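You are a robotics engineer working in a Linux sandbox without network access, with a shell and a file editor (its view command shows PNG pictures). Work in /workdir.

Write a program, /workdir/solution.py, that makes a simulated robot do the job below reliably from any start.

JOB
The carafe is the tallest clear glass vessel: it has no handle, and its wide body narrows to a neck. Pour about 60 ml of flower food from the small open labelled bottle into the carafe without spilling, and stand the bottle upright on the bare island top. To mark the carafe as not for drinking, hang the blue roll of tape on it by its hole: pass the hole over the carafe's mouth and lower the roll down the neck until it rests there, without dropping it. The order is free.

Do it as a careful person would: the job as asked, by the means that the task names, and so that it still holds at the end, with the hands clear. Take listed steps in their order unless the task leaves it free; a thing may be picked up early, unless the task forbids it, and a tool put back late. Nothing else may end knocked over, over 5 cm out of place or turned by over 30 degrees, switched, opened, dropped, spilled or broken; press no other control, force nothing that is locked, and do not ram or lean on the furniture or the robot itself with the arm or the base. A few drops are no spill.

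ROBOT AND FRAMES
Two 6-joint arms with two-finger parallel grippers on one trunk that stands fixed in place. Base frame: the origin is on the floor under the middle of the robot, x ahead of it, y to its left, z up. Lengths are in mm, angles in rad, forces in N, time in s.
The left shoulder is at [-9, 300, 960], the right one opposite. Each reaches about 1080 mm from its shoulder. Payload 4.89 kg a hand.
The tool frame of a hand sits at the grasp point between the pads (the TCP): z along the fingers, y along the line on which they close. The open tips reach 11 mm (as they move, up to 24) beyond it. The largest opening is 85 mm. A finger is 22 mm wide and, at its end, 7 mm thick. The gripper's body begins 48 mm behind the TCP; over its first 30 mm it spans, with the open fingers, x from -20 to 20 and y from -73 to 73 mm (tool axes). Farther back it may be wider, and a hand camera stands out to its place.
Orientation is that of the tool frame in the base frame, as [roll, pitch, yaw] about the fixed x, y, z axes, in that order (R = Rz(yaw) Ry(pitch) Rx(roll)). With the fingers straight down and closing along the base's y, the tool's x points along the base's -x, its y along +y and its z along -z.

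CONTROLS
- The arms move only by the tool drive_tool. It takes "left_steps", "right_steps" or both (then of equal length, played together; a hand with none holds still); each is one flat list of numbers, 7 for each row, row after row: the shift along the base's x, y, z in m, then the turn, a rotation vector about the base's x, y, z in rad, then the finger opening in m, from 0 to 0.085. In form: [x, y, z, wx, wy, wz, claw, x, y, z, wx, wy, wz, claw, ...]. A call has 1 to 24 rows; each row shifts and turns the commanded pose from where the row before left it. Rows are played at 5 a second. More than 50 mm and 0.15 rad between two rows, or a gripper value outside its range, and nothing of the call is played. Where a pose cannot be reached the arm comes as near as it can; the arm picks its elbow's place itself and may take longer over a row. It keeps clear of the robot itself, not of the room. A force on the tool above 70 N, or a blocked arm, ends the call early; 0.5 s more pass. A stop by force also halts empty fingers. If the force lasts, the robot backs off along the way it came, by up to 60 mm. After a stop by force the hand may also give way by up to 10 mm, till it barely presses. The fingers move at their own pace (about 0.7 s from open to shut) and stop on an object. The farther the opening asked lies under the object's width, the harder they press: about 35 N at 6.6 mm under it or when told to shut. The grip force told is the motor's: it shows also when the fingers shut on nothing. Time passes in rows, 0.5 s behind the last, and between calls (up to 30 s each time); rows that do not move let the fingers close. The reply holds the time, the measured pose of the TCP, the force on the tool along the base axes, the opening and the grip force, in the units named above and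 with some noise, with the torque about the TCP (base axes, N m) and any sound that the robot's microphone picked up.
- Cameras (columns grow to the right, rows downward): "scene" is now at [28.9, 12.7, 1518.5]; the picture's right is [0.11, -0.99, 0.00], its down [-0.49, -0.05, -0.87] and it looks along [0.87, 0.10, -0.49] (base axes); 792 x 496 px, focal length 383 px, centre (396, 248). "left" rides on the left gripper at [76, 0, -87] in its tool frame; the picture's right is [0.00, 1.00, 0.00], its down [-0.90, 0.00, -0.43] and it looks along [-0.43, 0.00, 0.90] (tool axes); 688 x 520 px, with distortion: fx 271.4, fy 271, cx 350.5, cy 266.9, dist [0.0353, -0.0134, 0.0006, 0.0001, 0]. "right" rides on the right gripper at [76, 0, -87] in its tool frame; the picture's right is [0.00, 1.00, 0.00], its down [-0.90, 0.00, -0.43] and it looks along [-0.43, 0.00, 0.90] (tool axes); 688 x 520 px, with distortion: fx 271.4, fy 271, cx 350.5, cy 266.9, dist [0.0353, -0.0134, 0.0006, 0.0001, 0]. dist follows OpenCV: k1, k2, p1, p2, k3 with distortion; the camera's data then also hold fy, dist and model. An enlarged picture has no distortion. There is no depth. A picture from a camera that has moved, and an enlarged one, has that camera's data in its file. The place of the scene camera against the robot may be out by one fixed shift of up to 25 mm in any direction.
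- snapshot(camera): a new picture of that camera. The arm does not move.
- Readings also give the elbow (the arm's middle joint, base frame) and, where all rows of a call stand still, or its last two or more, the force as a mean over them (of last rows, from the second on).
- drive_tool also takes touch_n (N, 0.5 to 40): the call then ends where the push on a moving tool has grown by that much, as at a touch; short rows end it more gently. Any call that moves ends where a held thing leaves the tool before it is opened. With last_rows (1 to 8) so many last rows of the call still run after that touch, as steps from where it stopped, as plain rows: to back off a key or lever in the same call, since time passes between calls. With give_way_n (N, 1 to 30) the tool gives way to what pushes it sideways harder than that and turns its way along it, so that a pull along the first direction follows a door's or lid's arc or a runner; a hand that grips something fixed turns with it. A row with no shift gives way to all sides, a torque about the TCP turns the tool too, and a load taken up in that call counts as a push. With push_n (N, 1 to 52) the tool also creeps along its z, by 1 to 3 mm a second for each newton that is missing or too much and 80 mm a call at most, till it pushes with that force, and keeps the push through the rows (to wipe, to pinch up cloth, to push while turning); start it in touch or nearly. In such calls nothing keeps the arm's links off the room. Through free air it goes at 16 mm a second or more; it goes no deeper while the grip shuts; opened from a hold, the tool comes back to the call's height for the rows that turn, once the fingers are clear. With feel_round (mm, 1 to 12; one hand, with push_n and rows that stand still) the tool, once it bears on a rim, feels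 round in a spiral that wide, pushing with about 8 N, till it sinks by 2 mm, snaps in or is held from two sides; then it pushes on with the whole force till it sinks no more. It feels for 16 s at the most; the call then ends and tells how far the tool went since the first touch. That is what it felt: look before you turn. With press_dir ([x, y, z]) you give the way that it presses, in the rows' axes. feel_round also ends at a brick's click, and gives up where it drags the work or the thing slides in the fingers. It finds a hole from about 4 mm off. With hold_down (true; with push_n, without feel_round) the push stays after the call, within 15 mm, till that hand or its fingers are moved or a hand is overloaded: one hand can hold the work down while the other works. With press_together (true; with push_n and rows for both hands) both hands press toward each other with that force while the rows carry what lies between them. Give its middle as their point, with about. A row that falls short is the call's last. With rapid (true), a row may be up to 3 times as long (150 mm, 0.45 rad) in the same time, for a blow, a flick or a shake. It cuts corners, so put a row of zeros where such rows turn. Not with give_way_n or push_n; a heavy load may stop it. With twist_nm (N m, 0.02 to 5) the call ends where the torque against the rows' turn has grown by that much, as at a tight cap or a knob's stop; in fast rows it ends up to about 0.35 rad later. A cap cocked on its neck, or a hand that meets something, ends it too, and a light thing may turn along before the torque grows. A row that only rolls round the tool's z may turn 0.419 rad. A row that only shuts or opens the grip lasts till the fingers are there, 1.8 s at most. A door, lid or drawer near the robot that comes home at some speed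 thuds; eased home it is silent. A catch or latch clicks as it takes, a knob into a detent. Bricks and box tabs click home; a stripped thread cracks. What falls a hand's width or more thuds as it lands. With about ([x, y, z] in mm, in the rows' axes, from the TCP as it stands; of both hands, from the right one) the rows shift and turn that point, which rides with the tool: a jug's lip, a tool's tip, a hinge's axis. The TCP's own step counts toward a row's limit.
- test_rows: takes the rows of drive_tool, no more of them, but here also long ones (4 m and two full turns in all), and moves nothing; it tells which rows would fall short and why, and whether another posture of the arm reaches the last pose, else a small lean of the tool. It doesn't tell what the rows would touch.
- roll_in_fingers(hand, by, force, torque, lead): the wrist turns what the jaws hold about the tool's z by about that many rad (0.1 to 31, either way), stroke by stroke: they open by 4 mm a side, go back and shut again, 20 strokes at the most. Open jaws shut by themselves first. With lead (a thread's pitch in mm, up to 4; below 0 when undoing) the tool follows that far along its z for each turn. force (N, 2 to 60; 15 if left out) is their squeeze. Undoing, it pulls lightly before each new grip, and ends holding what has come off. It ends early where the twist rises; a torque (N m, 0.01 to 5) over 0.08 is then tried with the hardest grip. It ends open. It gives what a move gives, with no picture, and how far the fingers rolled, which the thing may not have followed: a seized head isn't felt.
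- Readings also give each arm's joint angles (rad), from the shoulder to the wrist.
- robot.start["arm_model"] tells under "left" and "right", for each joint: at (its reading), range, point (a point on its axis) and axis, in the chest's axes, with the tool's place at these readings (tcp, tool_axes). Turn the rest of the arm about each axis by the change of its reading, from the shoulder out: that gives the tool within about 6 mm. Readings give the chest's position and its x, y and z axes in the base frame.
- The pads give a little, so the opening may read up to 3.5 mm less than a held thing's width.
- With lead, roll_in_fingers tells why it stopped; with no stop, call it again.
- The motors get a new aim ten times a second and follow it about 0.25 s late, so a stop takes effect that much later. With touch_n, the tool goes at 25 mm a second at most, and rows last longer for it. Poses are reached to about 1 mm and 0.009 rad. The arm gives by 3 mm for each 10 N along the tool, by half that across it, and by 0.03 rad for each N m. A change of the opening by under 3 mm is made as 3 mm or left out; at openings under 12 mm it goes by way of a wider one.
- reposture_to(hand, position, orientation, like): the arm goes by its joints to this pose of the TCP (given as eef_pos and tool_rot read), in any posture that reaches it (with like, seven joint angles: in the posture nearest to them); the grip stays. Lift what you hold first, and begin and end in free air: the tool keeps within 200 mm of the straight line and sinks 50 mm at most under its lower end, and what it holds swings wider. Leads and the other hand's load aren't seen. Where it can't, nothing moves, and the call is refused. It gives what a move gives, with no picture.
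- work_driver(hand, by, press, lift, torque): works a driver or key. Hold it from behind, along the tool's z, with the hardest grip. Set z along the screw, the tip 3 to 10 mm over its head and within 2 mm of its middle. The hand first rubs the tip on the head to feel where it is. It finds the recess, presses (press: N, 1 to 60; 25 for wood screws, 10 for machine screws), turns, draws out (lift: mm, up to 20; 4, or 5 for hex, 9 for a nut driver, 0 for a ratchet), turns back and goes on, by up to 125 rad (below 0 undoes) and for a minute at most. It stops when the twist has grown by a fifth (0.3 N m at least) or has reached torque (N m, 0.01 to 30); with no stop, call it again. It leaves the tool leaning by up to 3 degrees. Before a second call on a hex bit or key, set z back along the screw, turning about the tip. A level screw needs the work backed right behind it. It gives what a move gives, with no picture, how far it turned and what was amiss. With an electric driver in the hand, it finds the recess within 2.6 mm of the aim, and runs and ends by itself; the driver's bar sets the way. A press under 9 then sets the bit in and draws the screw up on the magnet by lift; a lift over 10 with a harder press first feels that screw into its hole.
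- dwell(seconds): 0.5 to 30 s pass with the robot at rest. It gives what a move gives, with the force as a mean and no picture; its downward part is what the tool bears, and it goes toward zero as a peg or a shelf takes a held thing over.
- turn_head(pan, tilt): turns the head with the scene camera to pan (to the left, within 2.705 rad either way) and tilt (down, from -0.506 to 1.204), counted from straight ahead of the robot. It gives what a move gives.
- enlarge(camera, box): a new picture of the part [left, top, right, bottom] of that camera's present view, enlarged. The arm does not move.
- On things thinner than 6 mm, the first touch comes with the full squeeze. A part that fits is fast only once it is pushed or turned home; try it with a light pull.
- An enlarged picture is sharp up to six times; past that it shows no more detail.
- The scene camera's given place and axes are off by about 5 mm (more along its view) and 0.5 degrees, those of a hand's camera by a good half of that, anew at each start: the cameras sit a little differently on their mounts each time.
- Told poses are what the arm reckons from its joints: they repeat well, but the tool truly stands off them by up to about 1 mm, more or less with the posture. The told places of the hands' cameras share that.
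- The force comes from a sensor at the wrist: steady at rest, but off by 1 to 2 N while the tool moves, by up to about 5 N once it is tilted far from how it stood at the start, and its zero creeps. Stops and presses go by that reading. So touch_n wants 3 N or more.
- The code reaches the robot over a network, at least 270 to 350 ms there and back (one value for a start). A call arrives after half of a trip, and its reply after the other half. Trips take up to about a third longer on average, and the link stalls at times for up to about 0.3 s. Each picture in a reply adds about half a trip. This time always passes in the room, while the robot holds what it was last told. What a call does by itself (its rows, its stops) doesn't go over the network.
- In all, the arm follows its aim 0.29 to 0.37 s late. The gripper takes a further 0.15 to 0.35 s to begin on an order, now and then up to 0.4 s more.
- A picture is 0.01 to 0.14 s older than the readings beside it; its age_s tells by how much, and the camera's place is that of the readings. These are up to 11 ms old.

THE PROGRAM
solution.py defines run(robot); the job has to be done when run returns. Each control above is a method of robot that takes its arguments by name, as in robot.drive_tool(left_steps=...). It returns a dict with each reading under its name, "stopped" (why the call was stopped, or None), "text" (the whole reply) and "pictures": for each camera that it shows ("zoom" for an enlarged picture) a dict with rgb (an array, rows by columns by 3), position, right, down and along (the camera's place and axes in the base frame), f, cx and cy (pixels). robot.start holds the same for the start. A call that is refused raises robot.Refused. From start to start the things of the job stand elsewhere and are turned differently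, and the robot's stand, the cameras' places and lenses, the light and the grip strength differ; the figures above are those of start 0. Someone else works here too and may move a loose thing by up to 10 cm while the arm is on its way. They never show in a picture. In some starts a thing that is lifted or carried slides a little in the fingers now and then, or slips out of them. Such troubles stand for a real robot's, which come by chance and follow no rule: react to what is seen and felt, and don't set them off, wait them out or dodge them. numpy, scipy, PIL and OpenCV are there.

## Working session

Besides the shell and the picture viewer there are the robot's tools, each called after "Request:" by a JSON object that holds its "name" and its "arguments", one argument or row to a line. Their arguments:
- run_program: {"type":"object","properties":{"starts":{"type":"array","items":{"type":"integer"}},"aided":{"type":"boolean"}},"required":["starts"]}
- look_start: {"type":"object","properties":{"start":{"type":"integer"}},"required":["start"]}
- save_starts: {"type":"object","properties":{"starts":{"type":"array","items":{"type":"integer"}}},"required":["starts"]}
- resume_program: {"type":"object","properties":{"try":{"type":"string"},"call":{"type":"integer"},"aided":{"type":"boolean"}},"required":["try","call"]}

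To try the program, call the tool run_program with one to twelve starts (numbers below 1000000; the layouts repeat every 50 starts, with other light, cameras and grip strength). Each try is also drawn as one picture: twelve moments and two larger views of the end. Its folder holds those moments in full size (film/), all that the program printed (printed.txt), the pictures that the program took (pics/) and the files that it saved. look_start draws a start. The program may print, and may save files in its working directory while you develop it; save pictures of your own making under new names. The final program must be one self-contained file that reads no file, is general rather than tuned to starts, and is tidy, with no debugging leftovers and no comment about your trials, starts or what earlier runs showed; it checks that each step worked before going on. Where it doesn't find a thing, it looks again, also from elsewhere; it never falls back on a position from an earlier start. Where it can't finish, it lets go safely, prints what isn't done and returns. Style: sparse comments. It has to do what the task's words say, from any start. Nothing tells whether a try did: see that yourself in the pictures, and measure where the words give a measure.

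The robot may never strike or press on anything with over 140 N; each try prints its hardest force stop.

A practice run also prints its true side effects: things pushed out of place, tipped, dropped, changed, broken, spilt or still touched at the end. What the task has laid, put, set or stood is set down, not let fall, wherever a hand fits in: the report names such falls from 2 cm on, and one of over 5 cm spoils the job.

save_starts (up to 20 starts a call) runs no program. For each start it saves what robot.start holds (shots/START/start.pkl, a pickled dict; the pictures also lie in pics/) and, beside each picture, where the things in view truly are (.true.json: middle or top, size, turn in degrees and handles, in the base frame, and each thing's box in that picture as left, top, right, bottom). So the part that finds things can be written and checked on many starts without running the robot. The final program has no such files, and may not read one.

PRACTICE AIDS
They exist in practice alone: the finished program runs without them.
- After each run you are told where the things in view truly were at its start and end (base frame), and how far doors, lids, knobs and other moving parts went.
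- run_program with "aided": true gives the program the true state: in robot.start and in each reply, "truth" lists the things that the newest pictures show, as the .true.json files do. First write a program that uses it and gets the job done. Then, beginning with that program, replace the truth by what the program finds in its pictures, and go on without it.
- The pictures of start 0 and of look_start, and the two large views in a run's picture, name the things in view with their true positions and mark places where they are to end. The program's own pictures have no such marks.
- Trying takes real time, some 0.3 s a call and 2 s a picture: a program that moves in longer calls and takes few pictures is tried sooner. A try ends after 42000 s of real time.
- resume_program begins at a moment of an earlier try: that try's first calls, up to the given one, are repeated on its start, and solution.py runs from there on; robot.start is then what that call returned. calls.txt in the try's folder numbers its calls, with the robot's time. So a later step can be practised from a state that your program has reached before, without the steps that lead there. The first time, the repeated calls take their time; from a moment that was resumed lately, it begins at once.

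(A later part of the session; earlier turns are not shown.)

```bash
cd /workdir && ls src dev runs && wc -l src/*.py && cat src/60_pour.py
```

```text
dev:
base.py
dry.py
e1.py
e2.py
e3.py
e4.py
e5.py
e6.py
ed.py
fake.py
fakegauge.py
harness.py
lay.py
ld.py
m1.py
m2.py
m3.py
pm.py
r2.py
r3.py
r4.py
rect.py
sum.py
t1.py
t2.py
t3.py
t4.py
t5.py
t6.py
t7.py
t8.py
tapeonly.py
twice.py

runs:
003_start0
004_start0
005_start0
006_start0
007_start0
008_start12
008_start16
008_start36
008_start8
009_start1
009_start10
009_start13
009_start14
009_start18
009_start19
009_start2
009_start20
009_start21
009_start3
009_start5
009_start7
010_start22
010_start24
010_start25
010_start26
010_start27
010_start29
010_start31
010_start34
010_start35
010_start37
010_start38
010_start39
011_start0
012_start0
013_start0
014_start0
015_start0
016_start0
017_start0
018_start0
019_start0
020_start1
021_start12
021_start14
021_start16
021_start18
021_start19
021_start2
021_start20
021_start22
021_start23
021_start24
021_start25
021_start8
022_start10
022_start11
022_start13
022_start15
022_start17
022_start18
022_start3
022_start4
022_start5
022_start6
022_start7
022_start9
023_start12
024_start12
025_start11
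025_start18
025_start26
025_start27
025_start28
025_start29
025_start30
025_start31
025_start32
025_start33
025_start34
025_start36

src:
10_head.py
20_see.py
25_gauge.py
30_arm.py
40_work.py
50_roll.py
60_pour.py
70_run.py
   66 src/10_head.py
  292 src/20_see.py
   40 src/25_gauge.py
  256 src/30_arm.py
  263 src/40_work.py
  228 src/50_roll.py
  187 src/60_pour.py
   28 src/70_run.py
 1360 total
# ---------------------------------------------------------------- the flower food

DOSE, GRIP_Z, REST = 60.0, 65.0, 70.0


def tilt_that_leaves(millilitres):
    """The tilt, in degrees, at which one short pour leaves this much in the bottle."""
    return 93.0 + (90.0 - millilitres) / 8.5


class Pouring:
    """The right hand pours in short goes, while the left hand's camera watches the level in the carafe."""

    def __init__(self, worker):
        self.w, self.arm, self.eyes = worker, worker.right, worker.left
        self.fill, self.poured, self.origin, self.stood = None, 0.0, None, True
        self.way, self.tilt, self.steepest = None, 0.0, 0.0

    def missing(self):
        notes = [] if self.enough() else [f"only about {self.poured:.0f} ml of flower food are in the carafe"]
        return notes + ([] if self.stood else ["the bottle does not stand on the island again"])

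    def enough(self):
        return self.poured > DOSE - 5

    def gauge_bottle(self, elevations):
        w, arm, tried = self.w, self.arm, []
        for _ in range(3):
            foot = w.things["bottle"]
            w.travel(arm, w.viewpoint(arm, foot + 70 * UP, "bottle", (240, 300), elevations, tried))
            view = w.zoom(arm, around(foot, 42, 0, BOTTLE_H))
            seen_at, _, seen = fit(view, bottle_outline, foot, shifts=(X, Y, UP))
            fill = bottle_fill(view, seen_at) if seen > 0.5 else None
            print("   fill", fill, seen, seen_at - foot)
            if fill:
                return fill
            tried.append(view.eye)
        return None

    def take(self):
        w, arm = self.w, self.arm
        w.posture(arm, 1)
        w.set_claw(arm, 85)
        w.locate(arm, "bottle")
        self.fill = self.fill or self.gauge_bottle((45, 50))

        def grasp(option, short):
            axes = tool(*option)
            return pose(w.things["bottle"] + GRIP_Z * UP - short * axes[:, 2], axes)

        def score(option):
            path = [grasp(option, 130), grasp(option, 0), moved(grasp(option, 0), 60 * UP)]
            return min(w.gap_along(arm, path, ("bottle", "island")), 40) - 8 * abs(option[0] - toward) - 30 * abs(option[1] - deg(35))
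        toward = bearing(w.things["bottle"] - arm.base)
        try:
            option = best_of(itertools.product(toward + deg(np.arange(-90, 91, 10)), deg([35, 42, 28])), score, -5, "take the bottle")
        except Trouble:
            self.arm, self.eyes = self.eyes, self.arm
            raise
        w.travel(arm, grasp(option, 130))
        for short, within in ((65, 25), (30, 10), (0, 10)):
            w.confirm(arm, "bottle", within)
            w.move(arm, grasp(option, short), step=10, touch_n=5)
        w.confirm(arm, "bottle", 10)
        w.set_claw(arm, 0)
        if abs(arm.width - 2 * BOTTLE_R + 2) > 6:
            w.set_claw(arm, 85)
            raise Trouble("the fingers missed the bottle")
        self.origin, self.stood = w.things["bottle"], False
        grip = np.linalg.inv(arm.pose) @ pose(self.origin)
        grip[1, 3] = 0
        w.hold(arm, "bottle", grip)
        w.move(arm, moved(arm.aim, 15 * UP), step=4)
        w.check_load(arm)
        w.move(arm, moved(arm.aim, 30 * UP), step=8)

    def tipped(self, tilt, way=None):
        """The tool pose with the bottle tipped sideways by that many degrees. From 60 on its lip is over the mouth."""
        heading, side = way or self.way
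        toward = level(heading + side * np.pi / 2)
        back = np.clip(1 - tilt / 60, 0, 1)
        lip = self.w.things["carafe"] - (8 + 110 * back) * toward + (CARAFE_H + 28 + np.clip(82 - tilt, 0, 22) + 15 * back) * UP
        axes = turn(deg(tilt) * np.cross(UP, toward))
        return pose(lip - axes @ (BOTTLE_H * UP + LIP_R * toward), axes) @ self.arm.carrying(np.zeros(3), heading)

    def tip_to(self, tilt):
        tilts = np.linspace(self.tilt, tilt, 15)
        self.tilt = max(self.tilt, tilt)
        self.w.move(self.arm, *(self.tipped(t) for t in tilts), step=20, swing=0.08, ramp=3)
        self.tilt = tilt

    def bring_to_mouth(self):
        w, arm, eyes = self.w, self.arm, self.eyes
        if not w.knows("carafe"):
            w.locate(eyes, "carafe")
        foot = w.things["carafe"]
        w.park(eyes)

        def score(way):
            gap = w.gap_along(arm, [self.tipped(t, way) for t in range(0, 111, 10)], ("carafe",))
            return min(gap, 50) - 10 * abs(way[0] - bearing(foot - arm.base) + 0.3 * way[1]) + 5 * way[1] * arm.sign
        self.way = best_of(itertools.product(arm.sign * deg(np.arange(-40, 91, 10)), (1, -1)), score, 0, "pour")
        w.travel(arm, self.tipped(0))
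        w.check_load(arm)
        w.posture(eyes, -1)
        nearest = w.depth(foot) + 45
        w.travel(eyes, w.viewpoint(eyes, foot + 12 * UP, "carafe", max(nearest, 200) + 45 * np.arange(7), (0,),
                                   other=arm.inverse(self.tipped(90))[0]))
        w.confirm(eyes, "carafe", 12)
        self.tip_to(REST)

    def band(self):
        return self.w.zoom(self.eyes, around(self.w.things["carafe"], 55, -8, 45))

    def pour(self):
        w, arm = self.w, self.arm
        empty = self.band()
        for _ in range(10):
            w.check_load(arm)
            w.confirm(self.eyes, "carafe", 12)
            if self.steepest:
                tilt = self.steepest + np.clip((DOSE - self.poured) / 8.5, 0.4, 2.5)
            else:
                tilt = tilt_that_leaves((self.fill or 165) - DOSE + 10)
            self.steepest = tilt
            tilts = [*np.linspace(REST, tilt, 8)[1:], *[tilt] * 10, *np.linspace(tilt, REST, 6)[1:]]
            w.play(arm, [self.tipped(t) for t in tilts])
            w.call("dwell", seconds=4)
            self.poured = carafe_fill(empty, self.band(), w.things["carafe"])[0]
            print("PULSE", self.fill, tilt, self.poured)
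            if self.enough():
                return
        raise Trouble("too little comes out of the bottle")

    def put_back(self):
        w, arm = self.w, self.arm
        if self.tilt:
            self.tip_to(0)
        w.park(self.eyes)
        origin = self.origin + max(0.0, 60 - w.depth(self.origin)) * w.inward
        spots = [origin + (x, y, 0) for x in (0, -40, 40, -80) for y in (0, 40, 80, -40) if 55 < w.depth(origin + x * X) < 300]

        def score(option):
            spot, heading = option
            down = arm.carrying(spot, heading)
            gap = w.gap_along(arm, [moved(down, 60 * UP), down, moved(down, -100 * down[:3, 2])], ("island",))
            return min(gap, 35) - 0.3 * apart(spot, origin) - 8 * abs(heading - bearing(spot - arm.base))
        spot, heading = best_of(itertools.product(spots or [origin], arm.sign * deg(np.arange(-60, 106, 15))), score, -30, "stand the bottle")
        w.travel(arm, arm.carrying(spot + 45 * UP, heading))
        w.check_load(arm)
        w.move(arm, arm.carrying(spot + 7 * UP, heading), step=6, touch_n=4)
        if not w.move(arm, arm.carrying(spot - 12 * UP, heading), step=1.5, ramp=1, touch_n=4):
            raise Trouble("the bottle did not meet the worktop")
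        print("   down at", (arm.pose @ arm.grip)[:3, 3] - spot)
        w.note("bottle", at_height((arm.pose @ arm.grip)[:3, 3], w.top), 3.0)
        w.set_claw(arm, 85)
        w.let_go(arm)
        w.move(arm, moved(arm.aim, -45 * arm.aim[:3, 2]))

    def work(self):
        w = self.w
        if not self.enough():
            if not self.arm.load:
                w.park(self.eyes)
                self.take()
            self.bring_to_mouth()
            self.pour()
        if self.arm.load:
            self.put_back()
        w.locate(self.arm, "bottle")
        self.stood = True
        left = self.gauge_bottle((55, 60))
        print("RESULT", self.fill, left, self.poured)

    def recover(self):
        if not self.arm.load or self.arm.width < 8:
            self.tilt = 0.0
            self.w.let_go(self.arm)
        elif self.tilt:
            self.tip_to(0)

    def give_up(self):
        if self.arm.load:
            self.put_back()
            self.stood = True
```

```bash
cd /workdir && cat src/10_head.py src/25_gauge.py src/70_run.py
```

```text
"""Hang the roll of tape on the carafe's neck and pour 60 ml of flower food into it.

Lengths are in mm, angles in rad, everything in the base frame unless said otherwise.
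"""
import itertools

import cv2
import numpy as np
from scipy import ndimage
from scipy.sparse.csgraph import dijkstra
from scipy.spatial.transform import Rotation, Slerp

X, Y, UP = np.eye(3)
deg = np.radians

WORKTOP = 900.0
REACH = (450.0, 1030.0, -560.0, 560.0)

# Shapes: radii, and heights over each thing's own foot.
ROLL_R, CORE_R, HOLE_R, ROLL_H = 56.0, 40.5, 38.0, 25.0
CARAFE = ((0, 49), (115, 49), (185, 28), (203, 28), (250, 37))
CARAFE_H, RIM_R, SEAT_Z, ML_PER_MM, BAND_RIMS = 250.0, 35.8, 152.5, 6.7, 1.1
BOTTLE = ((0, 28), (104, 28), (129, 13), (148, 13))
BOTTLE_R, BORE_R, BOTTLE_H, LIP_R, RING_R, RING_Z = 28.3, 27.0, 148.0, 13.0, 14.5, 131.0
LABEL_Z, BAND_Z, LABEL_TOP = 22.3, 71.5, 84.0


def unit(v):
    return v / np.linalg.norm(v, axis=-1, keepdims=True)


def turn(vector):
    return Rotation.from_rotvec(vector).as_matrix()


def turn_between(a, b):
    return Rotation.from_matrix(b @ a.T).as_rotvec()


def level(heading):
    heading = np.asarray(heading, float)
    return np.stack([np.cos(heading), np.sin(heading), np.zeros_like(heading)], -1)


def bearing(v):
    return float(np.arctan2(v[1], v[0]))


def apart(a, b):
    return float(np.hypot(a[0] - b[0], a[1] - b[1]))


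def at_height(p, z):
    return np.array([p[0], p[1], z])


def tipping(axis):
    """The least turn that takes the vertical to this axis."""
    normal = np.cross(UP, axis)
    return turn(normal * np.arctan2(np.linalg.norm(normal), axis[2]) / max(np.linalg.norm(normal), 1e-12))


def lean(axis):
    return float(np.arccos(np.clip(axis[2], -1, 1)))


def wall_colours(view, foot, radius, heights, half):
    """The picture unrolled over a vessel's near wall (or its far wall, for a radius below zero), a row for each height."""
    out = level(bearing(view.eye - foot) + np.linspace(-half, half, 60))
    return view.read("rgb", view.project(foot + radius * out + heights[:, None, None] * UP))


def bottle_fill(view, foot):
    """Millilitres in the bottle, from where the dark liquid meets the inside of the label. None if that is not seen."""
    ray = foot + LABEL_TOP * UP - view.eye
    lowest = LABEL_TOP + 1.55 * BORE_R * ray[2] / np.hypot(ray[0], ray[1])
    heights = np.arange(max(lowest, 10), LABEL_TOP - 1, 0.25)
    colours = wall_colours(view, foot, -BORE_R, heights, 0.75)
    pale = np.median(colours[..., 1] - 0.7 * colours[..., 0], axis=1)
    if len(pale) < 40:
        return None
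    dark, light = np.percentile(pale, 8), np.median(pale[-24:])
    wet = np.argmax(np.cumsum(np.clip((dark + 0.4 * (light - dark) - pale) / (light - dark + 1e-6), -0.2, 0.2)))
    if light - dark < 0.04 or wet < 6:
        return None
    return float(np.pi * BORE_R ** 2 * (heights[wet] - 2) / 1000)


def carafe_fill(view, foot):
    """Millilitres in the carafe, from the dark band of liquid seen edge on. None if what is behind it is as dark.

    Less than about 25 ml lie in puddles, and read as nothing.
    """
    step = 0.1
    heights = np.arange(-6, 34, step)
    red = np.median(wall_colours(view, foot, CARAFE[0][1] - 1.5, heights, 0.8)[..., 0], axis=1)
    smooth = ndimage.uniform_filter1d(red, 20)
    core = int(np.argmin(smooth + (heights < 2) + (heights > 20)))
    dark, light = smooth[core], np.percentile(red, 75)
    if dark > 0.42 * light:
        return 0.0
    runs, _ = ndimage.label(red < dark + 0.2 * (light - dark))
    depth = step * np.sum(runs == runs[core]) + BAND_RIMS
    return float(depth * ML_PER_MM) if runs[core] and depth < 18 else None


# ---------------------------------------------------------------- the job

def worked(step, *arguments):
    try:
        step(*arguments)
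    except Trouble as trouble:
        print("Trouble:", trouble)
        return False
    return True


def run(robot):
    worker = Worker(robot)
    worked(worker.survey)
    for name in ("bottle", "carafe"):
        worked(worker.locate, worker.right, name)
    tasks = Hanging(worker), Pouring(worker)
    for task in tasks:
        for _ in range(6):
            if worked(task.work):
                break
            worked(task.recover)
        else:
            worked(task.give_up)
    for arm in worker.arms:
        worked(worker.park, arm)
    missing = [words for task in tasks for words in task.missing()]
    print("Not done: " + "; ".join(missing) + "." if missing else "Done.")
```

```bash
cd /workdir && cat src/20_see.py
```

```text
# ---------------------------------------------------------------- seeing

class Lens:
    """A camera's place and projection. The mount takes its given place to the base frame."""

    def __init__(self, picture, mount=np.eye(4)):
        self.eye = mount[:3, :3] @ picture["position"] + mount[:3, 3]
        self.axes = np.array([picture["right"], picture["down"], picture["along"]]) @ mount[:3, :3].T
        self.focal = np.array([picture["f"], picture.get("fy", picture["f"])], float)
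        self.centre = np.array([picture["cx"], picture["cy"]], float) - 0.5
        self.dist = np.array(picture.get("dist", np.zeros(5)), float)
        self.size = np.array(picture["rgb"].shape[1::-1])

    def project(self, points):
        local = (points - self.eye) @ self.axes.T
        xy = local[..., :2] / np.maximum(local[..., 2:], 1.0)
        if self.dist.any():
            k1, k2, p1, p2, _ = self.dist
            x, y = xy[..., 0], xy[..., 1]
            r2 = np.minimum(x * x + y * y, 3.0)
            gain = 1 + k1 * r2 + k2 * r2 * r2
            xy = np.stack([x * gain + 2 * p1 * x * y + p2 * (r2 + 2 * x * x),
                           y * gain + 2 * p2 * x * y + p1 * (r2 + 2 * y * y)], -1)
        return xy * self.focal + self.centre

    def scale(self, points):
        return self.focal[0] / np.maximum((points - self.eye) @ self.axes[2], 1.0)

    def inside(self, uv):
        return ((uv >= 0) & (uv <= self.size - 1)).all(-1)

    def box(self, points):
        uv = self.project(np.asarray(points, float))
        low, high = np.clip(uv.min(0), 0, self.size - 24), np.clip(uv.max(0), 24, self.size)
        return [int(v) for v in (*low, *np.maximum(high, low + 24))]


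class View(Lens):
    """One picture with a few colour maps."""

    def __init__(self, picture, mount=np.eye(4)):
        super().__init__(picture, mount)
        self.rgb = cv2.GaussianBlur(picture["rgb"].astype(np.float32) / 255, (0, 0), 0.7)
        r, g, b = cv2.split(self.rgb)
        grey = (r + g + b) / 3
        usual = max(float(np.percentile(grey, 65)), 0.15)
        self.maps = {
            "rgb": self.rgb,
            "grey": grey / usual,
            "log": np.log(grey + 0.1 * usual),
            "blue": (b - (r + g) / 2) / usual,
            "green": (g - (r + b) / 2) / usual,
            "blueness": (b - np.maximum(r, g)) / (b + 0.05),
            "greenness": (g - np.maximum(r, b)) / (g + 0.05),
        }

    def read(self, name, uv):
        image = self.maps[name]
        grid = np.clip(uv, -9, 9999).astype(np.float32).reshape(-1, uv.shape[-2], 2)
        values = cv2.remap(image, grid, None, cv2.INTER_LINEAR, borderMode=cv2.BORDER_REPLICATE)
        return values.reshape(uv.shape[:-1] + image.shape[2:])


def around(foot, radius, low, high):
    """Points on an upright cylinder, to frame a picture with."""
    ring = foot + radius * level(np.linspace(0, 2 * np.pi, 16))
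    return np.vstack([ring + low * UP, ring + high * UP])


def plane(region, z, step):
    x, y = np.meshgrid(np.arange(region[0], region[1], step), np.arange(region[2], region[3], step), indexing="ij")
    return np.stack([x, y, np.full_like(x, z)], -1)


def near(p, radius):
    return p[0] - radius, p[0] + radius, p[1] - radius, p[1] + radius


def peaks(score, grid, spacing, count):
    best = (score == ndimage.maximum_filter(score, spacing)) & (score > 0)
    order = np.argsort(-score[best])[:count]
    return list(zip(score[best][order], grid[best][order]))


# An outline is a list of (points, tangents, way to the higher side, map, kind of edge) in the thing's own frame.

def arc(radius, z, angles, radial, upward, name, kind="step"):
    out = level(angles)
    return radius * out + z * UP, level(angles + np.pi / 2), radial * out + upward * UP, name, kind


def flanks(eye, low, high, count, name, kind="step", sign=1):
    (z0, r0), (z1, r1) = low, high
    slope = (r1 - r0) / (z1 - z0)
    cosine = (r0 + slope * (eye[2] - z0)) / max(np.hypot(eye[0], eye[1]), 1e-6)
    if abs(cosine) > 0.85:
        return []
    share = (np.arange(count)[:, None] + 0.5) / count
    lines = []
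    for side in (-1, 1):
        out = level(bearing(eye) + side * np.arccos(cosine))
        a, b = r0 * out + z0 * UP, r1 * out + z1 * UP
        lines.append((a + share * (b - a), np.tile(unit(b - a), (count, 1)), np.tile(-sign * out, (count, 1)), name, kind))
    return lines


def roll_outline(eye):
    angles = np.linspace(0, 2 * np.pi, 72, endpoint=False)
    facing = level(angles) @ eye > ROLL_R
    lines = flanks(eye, (2, ROLL_R), (ROLL_H - 2, ROLL_R), 6, "blue")
    for z, face_seen, inward in ((ROLL_H, eye[2] > ROLL_H, -1), (0, eye[2] < 0, 1)):
        lines.append(arc(ROLL_R, z, angles[facing != face_seen], -1, inward, "blue"))
        if inward * (z - eye[2]) > 0.3 * np.linalg.norm(eye):
            lines.append(arc(CORE_R, z, angles, 1, 0, "blue"))
    return lines


def label_outline(eye):
    half = 0.8 * np.arccos(min(BOTTLE_R / np.hypot(eye[0], eye[1]), 1))
    front = bearing(eye) + np.linspace(-half, half, 18)
    return [arc(BOTTLE_R, LABEL_Z, front, 0, 1, "grey"), arc(BOTTLE_R, BAND_Z, front, 0, -1, "grey"),
            *flanks(eye, (LABEL_Z + 3, BOTTLE_R), (BAND_Z - 3, BOTTLE_R), 10, "grey", "either"),
            *flanks(eye, (BAND_Z + 1, BOTTLE_R), (LABEL_TOP - 1, BOTTLE_R), 4, "green"),
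            *flanks(eye, (6, BOTTLE_R - 0.7), (LABEL_Z - 2, BOTTLE_R - 0.7), 4, "grey", sign=-1)]


def bottle_outline(eye):
    angles = np.linspace(0, 2 * np.pi, 20, endpoint=False)
    return label_outline(eye) + [arc(RING_R, RING_Z, angles, 1, 0, "green", "light line")]


def rim_outline(eye):
    angles = np.linspace(0, 2 * np.pi, 90, endpoint=False)
    return [arc(RIM_R, CARAFE_H, angles, 1, 0, "grey", "dark line" if eye[2] > CARAFE_H else "line")]


def carafe_outline(eye):
    lines = rim_outline(eye)
    for (z0, r0), (z1, r1) in zip(CARAFE, CARAFE[1:]):
        lines += flanks(eye, (z0 + 4, r0 - 1), (z1 - 4, r1 - 1), (z1 - z0) // 10, "grey", "line")
    return lines


def edge_strength(view, name, kind, uv, normal, scale):
    gap = np.maximum(1.2 if kind in ("step", "either") else 1.8, scale * (0.4 if "line" not in kind else 2.0))
    shift = normal[:, None] * gap[:, None, None]
    high, low = view.read(name, uv + shift), view.read(name, uv - shift)
    if kind in ("step", "either"):
        return high - low if kind == "step" else abs(high - low)
    middle = sum(view.read(name, uv + k * shift) for k in (-0.35, 0, 0.35)) / 3
    ridge = middle - (high + low) / 2
    ridge -= np.sign(ridge) * np.minimum(abs(ridge), abs(high - low) / 4)
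    return {"light line": ridge, "dark line": -ridge, "line": 2 * abs(ridge)}[kind]


def match_edges(view, outline, foot, frame, reach):
    """Each outline point with the nearest fitting edge of the picture across it."""
    found = []
    for points, tangents, higher, name, kind in outline((view.eye - foot) @ frame):
        if not len(points):
            continue
        world = foot + points @ frame.T
        uv, scale = view.project(world), view.scale(world)
        along = unit(view.project(world + 0.1 * tangents @ frame.T) - uv + 1e-9)
        normal = along[:, ::-1] * [1, -1]
        normal *= np.where(((view.project(world + 0.1 * higher @ frame.T) - uv) * normal).sum(1) < 0, -1, 1)[:, None]
        span = np.maximum(reach * scale, 2.5)
        steps = np.linspace(-1, 1, 2 * int(min(span.max(), 30)) + 11)
        offsets = span[:, None] * steps
        strength = edge_strength(view, name, kind, uv[:, None] + offsets[..., None] * normal[:, None], normal, scale)
        best = 1 + np.argmax((strength * (1 - 0.4 * steps ** 2))[:, 1:-1], 1)
        rows = np.arange(len(best))
        a, b, c = (strength[rows, best + k] for k in (-1, 0, 1))
        fine = np.clip((a - c) / np.minimum(2 * (a - 2 * b + c), -1e-6), -1, 1)
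        target = uv + normal * (offsets[rows, best] + fine * span * (steps[1] - steps[0]))[:, None]
        weight = np.clip(b / 0.06 - 0.4, 0, 1) * (b >= np.maximum(a, c) - 0.01) * view.inside(uv)
        found.append((points, normal, target, scale, weight))
    return [np.concatenate(part) for part in zip(*found)]


def fit(view, outline, foot, axis=UP, shifts=(X, Y), tilts=(), reach=8.0):
    """Fit a body of revolution to the picture. Gives its foot, its axis and the share of its outline that is seen."""
    foot, frame = np.array(foot, float), tipping(axis)
    moves = [(np.asarray(s), np.zeros(3)) for s in shifts] + [(np.zeros(3), np.asarray(t) / 60) for t in tilts]
    for width in reach * np.array([1, 0.7, 0.45, 0.25, 0.15]):
        points, normal, target, scale, weight = match_edges(view, outline, foot, frame, max(width, 1.2))

        def misses(p, f):
            return ((view.project(p + points @ f.T) - target) * normal).sum(1) / scale

        for sharpness in (1, 0.6, 0.4, 0.3):
            miss = misses(foot, frame)
            slopes = np.column_stack([(misses(foot + 0.1 * s, turn(0.1 * t) @ frame) - miss) / 0.1 for s, t in moves])
            trust = weight / (1 + (miss / np.maximum(width * sharpness, 0.5 / scale)) ** 2) ** 2
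            step = np.linalg.solve(slopes.T * trust @ slopes + 0.02 * np.eye(len(moves)), -slopes.T * trust @ miss)
            for amount, (s, t) in zip(np.clip(step, -2 * reach, 2 * reach), moves):
                foot, frame = foot + amount * s, turn(amount * t) @ frame
    close = abs(misses(foot, frame)) < np.maximum(0.7, 1.0 / scale)
    return foot, frame[:, 2], float((weight * close).mean())


def facing_points(view, grid, radius, heights, angles):
    toward = np.arctan2(view.eye[1] - grid[..., 1], view.eye[0] - grid[..., 0])
    out = level(toward[..., None] + np.asarray(angles))
    return np.concatenate([grid[..., None, :] + radius * out + z * UP for z in heights], -2)


def mean_at(view, name, points, low=-9.0, high=9.0):
    uv = view.project(points)
    values = view.read(name, uv.reshape(len(uv), -1, 2)).reshape(uv.shape[:-1])
    return np.clip(values, low, high).mean(-1), view.inside(uv).mean(-1)


def set_at(view, foot, z, mark, doubt=0.0):
    """Slide a fitted thing along the line of sight to its mark, toward the height that its foot is known to have."""
    ray = unit(foot + mark * UP - view.eye)
    return at_height(foot + ray * (z - foot[2]) * ray[2] / (ray[2] ** 2 + doubt), z)


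def best_fit(view, outline, guesses, region, z, least, reach=8.0):
    """The best fit from these guesses and the region's middle. Its range is left free, as the camera's place is not exact."""
    guesses = [*guesses, np.array([np.mean(region[:2]), np.mean(region[2:]), z])]
    fits = [fit(view, outline, guess, shifts=(X, Y, UP), reach=reach) for guess in guesses]
    seen, foot = max(((seen * (abs(foot[2] - z) < 45), foot) for foot, _, seen in fits), key=lambda f: f[0])
    if seen < least:
        return None
    return set_at(view, foot, z, outline(view.eye - foot)[0][0][:, 2].mean(), 0.6)


def find_roll(view, region, z):
    grid = plane(region, z, 4.0)
    angles = np.linspace(-np.pi, np.pi, 16, endpoint=False)
    face, _ = mean_at(view, "blueness", facing_points(view, grid, 48, [ROLL_H], angles), 0.1, 0.3)
    side, _ = mean_at(view, "blueness", facing_points(view, grid, ROLL_R, [ROLL_H / 2], [-0.8, 0, 0.8]), 0.1, 0.3)
    guesses = [p for _, p in peaks(face + 0.3 * side - 0.2, grid, 15, 2)]
    return best_fit(view, roll_outline, guesses, region, z, 0.45, reach=10)


def find_bottle(view, region, z):
    grid = plane(region, z, 4.0)
    angles = [-0.9, -0.45, 0, 0.45, 0.9]
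    white, seen = mean_at(view, "log", facing_points(view, grid, BOTTLE_R, [27, 37, 52, 68], angles))
    dark, _ = mean_at(view, "log", facing_points(view, grid, BOTTLE_R, [13], angles))
    band = facing_points(view, grid, BOTTLE_R, [79], angles)
    green, _ = mean_at(view, "greenness", band, 0, 0.3)
    score = np.clip(white - dark, 0, 2) * np.clip(white - mean_at(view, "log", band)[0], 0, 1.5) * green * (seen > 0.9)
    return best_fit(view, bottle_outline, [p for _, p in peaks(score, grid, 11, 4)], region, z, 0.55)


def find_carafe(view, region, z):
    pad = 40
    grid = plane(np.add(region, (-pad, pad, -pad, pad)), z + CARAFE_H, 1.0)
    uv = view.project(grid)
    flat = view.read("log", uv)
    sigma = max(1.3, 0.9 / float(view.scale(grid.mean((0, 1)))))
    xx, xy, yy = (ndimage.gaussian_filter(flat, sigma, order=o) * view.inside(uv) * sigma ** 2
                  for o in ((2, 0), (1, 1), (0, 2)))
    rows, cols = flat.shape[0] - 2 * pad, flat.shape[1] - 2 * pad
    score = np.zeros((rows, cols), np.float32)
    for c, s, _ in level(np.linspace(0, 2 * np.pi, 60, endpoint=False)):
        i, j = pad + round(RIM_R * c), pad + round(RIM_R * s)
        part = np.s_[i:i + rows, j:j + cols]
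        across = c * c * xx[part] + 2 * c * s * xy[part] + s * s * yy[part]
        along = xx[part] + yy[part] - across
        score += np.clip((across - abs(along)) / 0.03, -0.3, 1) / 60
    guesses = [p - CARAFE_H * UP for s, p in peaks(score, grid[pad:-pad, pad:-pad], 21, 5) if s > 0.3]
    return best_fit(view, carafe_outline, guesses, region, z, 0.5, reach=3)


def find_marked_carafe(view, region, z):
    seat = find_roll(view, region, z + SEAT_Z)
    return None if seat is None else at_height(seat, z)


def find_edge(view, inside, half=150.0):
    """The island's front edge, as the first long straight step met on the way from a point on the top to the robot."""
    x, y = np.arange(REACH[0] - 60, inside[0], 1.0), np.arange(-half, half, 4.0)
    blur = max(1.0, 0.8 / float(view.scale(inside)))
    slopes, steps = np.linspace(-0.12, 0.12, 25), []
    for slope in slopes:
        grid = np.stack(np.broadcast_arrays(x[:, None] + slope * y, inside[1] + y, inside[2]), -1)
        uv = view.project(grid)
        change = ndimage.gaussian_filter1d(np.log(view.read("rgb", uv) + 0.05), blur, axis=0, order=1) * blur
        steps.append(np.linalg.norm(np.median(change * view.inside(uv)[..., None], axis=1), axis=1))
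    best = int(np.argmax(np.max(steps, axis=1)))
    step = steps[best]
    found = np.flatnonzero((step == ndimage.maximum_filter1d(step, 9)) & (step > max(0.04, 0.15 * step.max())))
    if not len(found):
        return None
    return np.array([x[found[-1]], inside[1], inside[2]]), unit(np.array([1, -slopes[best], 0]))
```

```bash
cd /workdir && cat src/30_arm.py
```

```text
# ---------------------------------------------------------------- arms and room

UPPER, FORE, LINK, HAND = 425.0, 392.2, 99.8, 242.1
SHOULDER_OUT, ELBOW_OUT, WRIST_OUT, WRIST_FOLD = 138.0, 7.0, 134.0, 2.42
CAMERA = np.array([76.0, 0.0, -87.0])
LINKS, BODY, FINGERS, LOAD = range(4)
PROFILES = {"carafe": CARAFE, "bottle": BOTTLE, "roll": ((0, ROLL_R), (ROLL_H, ROLL_R))}
CARAFE_WITH_ROLL = ((0, 49), (115, 49), (135, ROLL_R), (192, ROLL_R), (215, 37), (250, 37))
BALLS = {
    "bottle": [(0, 0, z, r) for z, r in ((18, 31), (45, 31), (72, 31), (98, 30), (134, 17))],
    "roll": [(x, y, ROLL_H / 2, 16) for x, y, _ in 44 * level(np.arange(12) * np.pi / 6)],
}


def pose(position, axes=np.eye(3)):
    result = np.eye(4)
    result[:3, :3], result[:3, 3] = axes, position
    return result


def moved(a, by):
    return pose(a[:3, 3] + by, a[:3, :3])


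def tool(heading, pitch, roll=0.0):
    """Tool axes with the fingers pitched below level. With no roll the camera is on the under side."""
    z = level(heading) * np.cos(pitch) - UP * np.sin(pitch)
    y = level(heading + np.pi / 2)
    return np.column_stack([np.cross(y, z), y, z]) @ turn([0, 0, roll])


def tip_reach(opening):
    return np.sqrt(57.0 ** 2 - (opening / 2 - 6.3) ** 2) - 33.0


def spaced(path, step, swing, ramp=1):
    """Poses along a polyline of poses, at most step and swing apart, speeding up and slowing down over ramp of them."""
    path = np.asarray(path)
    turns = Rotation.from_matrix(path[:, :3, :3])
    lengths = np.maximum(np.linalg.norm(np.diff(path[:, :3, 3], axis=0), axis=1) / step,
                         (turns[1:] * turns[:-1].inv()).magnitude() / swing)
    marks = np.r_[0, np.cumsum(lengths + 1e-6)]
    rank = np.arange(int(marks[-1]) + ramp) + 1
    speeds = np.minimum(np.minimum(rank, rank[::-1]), ramp)
    at = np.minimum(np.r_[0, np.cumsum(speeds)] / speeds.sum() * marks[-1], marks[-1])
    poses = np.tile(np.eye(4), (len(at), 1, 1))
    poses[:, :3, :3] = Slerp(marks, turns)(at).as_matrix()
    poses[:, :3, 3] = np.column_stack([np.interp(at, marks, c) for c in path[:, :3, 3].T])
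    return poses


class Arm:
    """Kinematics and last readings of one arm. Its flip says on which side of the wrist's singularity it is."""

    def __init__(self, side, start):
        model = start["arm_model"][side]
        self.side, self.sign = side, 1 if side == "right" else -1
        self.base = np.add(start["chest position"], model["point"][0])
        self.low, self.high = np.delete(model["range"], 2, 0).T
        self.low[4], self.high[4] = -WRIST_FOLD, WRIST_FOLD
        self.claw, self.load, self.grip = 85.0, None, np.eye(4)
        self.camera_shift, self.bias = np.zeros(3), np.eye(4)
        self.update(start)
        self.aim = self.pose

    def update(self, reply):
        if self.side + "_eef_pos" in reply:
            axes = Rotation.from_euler("xyz", reply[self.side + "_tool_rot"]).as_matrix()
            self.pose = pose(reply[self.side + "_eef_pos"], axes)
            self.joints = np.delete(reply[self.side + "_joint angles"], 2)
            self.flip = 1 if self.joints[4] > 0 else -1
            self.width = reply[self.side + "_grip_width"]
            self.force = np.array(reply[self.side + "_contact_force"])

    def carrying(self, foot, heading):
        """The tool pose that puts the load upright at this place, with the fingers pointing that way."""
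        axes = tipping(self.grip[:3, 2] @ self.pose[:3, :3].T).T @ self.pose[:3, :3]
        axes = turn([0, 0, heading - bearing(axes[:, 2] if axes[2, 2] > -0.9 else -axes[:, 0])]) @ axes
        return pose(foot - axes @ self.grip[:3, 3], axes)

    def home(self, flip):
        y = -400 * self.sign
        return pose([380, y, 1400], tool(0, deg(90))) if flip > 0 else pose([520, y, 1380], tool(0, 0, np.pi))

    def inverse(self, poses, flip=None):
        poses, flip, s = np.reshape(poses, (-1, 4, 4)), flip or self.flip, self.sign
        x, z = poses[:, :3, 0], poses[:, :3, 2]
        w = poses[:, :3, 3] - HAND * z - self.base
        with np.errstate(invalid="ignore"):
            swivel = np.arctan2(w[:, 1], w[:, 0]) - np.arcsin(s * WRIST_OUT / np.hypot(w[:, 0], w[:, 1]))
            out, across = level(swivel), level(swivel + np.pi / 2)
            bend = flip * np.arccos(np.clip(s * (across * z).sum(1), -1, 1))
            link = flip * unit(np.cross(z, across) + 1e-12)
            droop = np.arctan2(-link[:, 2], (link * out).sum(1))
            r, h = (w * out).sum(1) - LINK * np.cos(droop), w[:, 2] + LINK * np.sin(droop)
            elbow = np.arccos((r * r + h * h - UPPER ** 2 - FORE ** 2) / (2 * UPPER * FORE))
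        shoulder = np.arctan2(r, h) - np.arctan2(FORE * np.sin(elbow), UPPER + FORE * np.cos(elbow))
        first = (self.low[3] + self.high[3]) / 2 - np.pi
        wrist = (shoulder + elbow - droop - first) % (2 * np.pi) + first
        spin = s * np.arctan2((np.cross(x, link) * z).sum(1), -(link * x).sum(1))
        return np.column_stack([s * swivel, shoulder, elbow, wrist, bend, spin])

    def forward(self, joints):
        """Tool poses, and balls (centre, radius) along the links."""
        swivel, shoulder, elbow, wrist, bend, spin = np.reshape(joints, (-1, 6)).T[..., None]
        out = level(self.sign * swivel[:, 0])
        across = self.sign * np.cross(UP, out)
        upper = UPPER * (out * np.sin(shoulder) + UP * np.cos(shoulder))
        fore = FORE * (out * np.sin(shoulder + elbow) + UP * np.cos(shoulder + elbow))
        droop = shoulder + elbow - wrist
        link = out * np.cos(droop) - UP * np.sin(droop)
        z = across * np.cos(bend) - (UP * np.cos(droop) + out * np.sin(droop)) * np.sin(bend)
        x = -link * np.cos(spin) - np.cross(z, link) * np.sin(self.sign * spin)
        knuckle = self.base + upper + fore + WRIST_OUT * across
        poses = np.tile(np.eye(4), (len(z), 1, 1))
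        poses[:, :3] = np.stack([x, np.cross(z, x), z, knuckle + LINK * link + HAND * z], -1)
        balls = [(self.base + SHOULDER_OUT * across + k * upper, 72) for k in np.linspace(0, 1, 5)]
        balls += [(self.base + ELBOW_OUT * across + upper + k * fore, 62 if k == 0 else 52) for k in np.linspace(0, 1, 6)]
        balls += [(knuckle - k * across, 50) for k in (160, 65)] + [(knuckle + k * link, 48) for k in (-22, 45)]
        return poses, balls

    def balls(self, joints):
        """Centres, radii and parts of balls that cover the arm, the hand and its load."""
        poses, links = self.forward(joints)
        half = (self.width if self.load else self.claw) / 2
        body = [(0, 0, z, 46) for z in (-262, -215, -170, -125)] + [(0, 0, -85, 38), (82, 0, -100, 25), (55, 0, -118, 24)]
        body += [(0, side * (34 + half / 2.5), -66, 21) for side in (-1, 1)]
        fingers = [(0, side * (half + y), tip_reach(2 * half) + z, r)
                   for side in (-1, 1) for y, z, r in ((3, -9, 11), (7, -32, 14), (12, -56, 18))]
        load = [(*(self.grip @ (x, y, z, 1))[:3], r) for x, y, z, r in BALLS.get(self.load, ())]
        hand = np.array(body + fingers + load)
        centres = poses[:, None, :3, 3] + hand[:, :3] @ poses[:, :3, :3].transpose(0, 2, 1)
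        parts = np.repeat([LINKS, BODY, FINGERS, LOAD], [len(links), len(body), len(fingers), len(load)])
        return (np.concatenate([np.stack([c for c, _ in links], 1), centres], 1),
                np.r_[[r for _, r in links], hand[:, 3]], parts)

    def slack(self, joints):
        """How far the joints are from their limits and from singular postures, as a length."""
        spare = np.minimum(joints - self.low, self.high - joints).min(1)
        return 250 * np.minimum(spare, np.minimum(abs(np.sin(joints[:, 4])), joints[:, 2]) - 0.2)


class Room:
    """What is known of the island and the things on it, and the planning of moves among them."""

    def __init__(self, arms):
        self.arms = arms
        self.top, self.edge, self.inward = WORKTOP, REACH[0] * X, X
        self.things, self.doubt, self.lost, self.edge_sure = {}, {}, set(), False
        self.shapes = dict(PROFILES)

    def depth(self, points):
        return (points - self.edge) @ self.inward

    def other(self, arm):
        return self.arms[1 - self.arms.index(arm)]

    def gap_to(self, name, points):
        if name not in self.things:
            return self.gap_to_block(points, 0, self.shapes[name][-1][0])
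        heights, radii = np.transpose(self.shapes[name])
        local = points - self.things[name]
        aside = np.hypot(local[..., 0], local[..., 1]) - np.interp(local[..., 2], heights, radii)
        over = np.maximum(local[..., 2] - heights[-1], -local[..., 2])
        return np.hypot(np.maximum(0.95 * aside - self.doubt[name], 0), np.maximum(over, 0))

    def gap_to_block(self, points, front, height):
        return np.hypot(np.maximum(front - self.depth(points), 0), np.maximum(points[..., 2] - self.top - height, 0))

    def standing(self):
        return [name for name in self.shapes if name not in self.lost and all(arm.load != name for arm in self.arms)]

    def gaps(self, arm, joints, touching=(), other=None):
        """The least free space for each posture. What is named in touching may be met by the hand and its load."""
        valid = np.isfinite(joints).all(1)
        joints = np.where(valid[:, None], joints, arm.joints)
        centres, radii, parts = arm.balls(joints)
        beside = self.other(arm)
        others, other_radii, _ = beside.balls(beside.joints if other is None else other)
        spans = np.linalg.norm(centres[:, :, None] - others, axis=-1) - other_radii
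        own = np.linalg.norm(centres[:, :, None] - centres[:, None, :10], axis=-1) - radii[:10]
        tests = [
            (self.gap_to_block(centres, 0, 0) + 8, parts < (FINGERS if "island" in touching else 4)),
            (self.gap_to_block(centres, -20, -70), parts >= LINKS),
            (self.gap_to_block(centres, 100, 60), parts == LINKS),
            (self.gap_to_block(centres, 350, 180), parts <= BODY),
            (spans.min(2) - 10, parts >= LINKS),
            (own.min(2) - 10, parts > LINKS),
            (np.hypot(centres[..., 0], centres[..., 1]) - 25, parts >= LINKS),
            (centres[..., 0] - 110, parts > LINKS),
        ]
        tests += [(self.gap_to(name, centres), parts < (BODY if name in touching else 4)) for name in self.standing()]
        least = np.min([(gap - radii)[:, which].min(1) for gap, which in tests], 0)
        return np.where(valid, np.minimum(least, arm.slack(joints)), -999.0)

    def gap_along(self, arm, path, touching=(), flip=None, other=None):
        joints = arm.inverse(spaced(path, 30, 0.2) if len(path) > 1 else path, flip)
        if not np.isfinite(joints).all() or (abs(np.diff(joints, axis=0)) > 1.0).any():
            return -999.0
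        return float(self.gaps(arm, joints, touching, other).min())

    def hidden(self, eye, target, name, arm=None):
        """How nearly something stands in a line of sight."""
        line = target + np.linspace(0, 1, 30)[:, None] * (eye - target)
        gaps = [self.gap_to(n, line).min() for n in self.standing() if n != name and n in self.things]
        for beside in self.arms:
            if beside is not arm:
                centres, radii, parts = beside.balls(beside.joints)
                gaps.append((np.linalg.norm(line[:, None] - centres[0], axis=-1) - radii)[:, parts < LOAD].min())
        return max(0.0, 45 - min(gaps, default=45))

    def leg(self, arm, a, b, floor):
        """A piece of a route, its cost and its least gap. A load goes straight; an empty hand tries going by its joints."""
        paths = [spaced([a, b], 20, 0.1)]
        if not arm.load:
            ends = arm.inverse([a, b])
            count = int((abs(ends[1] - ends[0]) * [40, 40, 30, 15, 15, 6]).max()) + 2
            paths.insert(0, arm.forward(np.linspace(*ends, count))[0])
        for path in paths:
            joints = arm.inverse(path)
            gaps, steps = self.gaps(arm, joints), abs(np.diff(joints, axis=0)).max(1)
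            if gaps.min() >= floor and steps.max() < 0.6:
                return path, 0.1 + steps @ (1 + (45 / np.maximum(gaps[1:], 8)) ** 3), gaps.min()
        return path, np.inf, gaps.min()

    def route(self, arm, goal):
        """A path of poses through free air, or None."""
        ends = self.gaps(arm, arm.inverse([arm.pose, goal]))
        if ends.min() < -100:
            return None
        floor = min(12, ends.min() - 3)
        path, cost, least = self.leg(arm, arm.pose, goal, floor)
        if np.isfinite(cost) and least > min(45, ends.min() - 3):
            return path
        high = self.top + CARAFE_H + 130
        nodes = [arm.pose, goal]
        vias = [] if arm.load else [arm.home(arm.flip)]
        for end in nodes:
            rise, back = max(high - end[2, 3], 60) * UP, -110 * self.inward
            shifts = (70 * UP, rise, back, back + rise, back + 100 * UP, -90 * end[:3, 2], 100 * Y + 70 * UP, -100 * Y + 70 * UP)
            vias += [moved(end, by) for by in shifts]
        nodes += [via for via, gap in zip(vias, self.gaps(arm, arm.inverse(vias))) if gap > 15]
        costs, paths = np.zeros((len(nodes), len(nodes))), {}
        for i, j in itertools.combinations(range(len(nodes)), 2):
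            paths[i, j], costs[i, j], _ = self.leg(arm, nodes[i], nodes[j], floor)
            paths[j, i] = paths[i, j][::-1]
        total, after = dijkstra(costs, directed=False, indices=1, return_predecessors=True)
        if not np.isfinite(total[0]):
            return None
        node, pieces = 0, []
        while node != 1:
            pieces.append(paths[node, after[node]])
            node = after[node]
        return np.concatenate(pieces)
```

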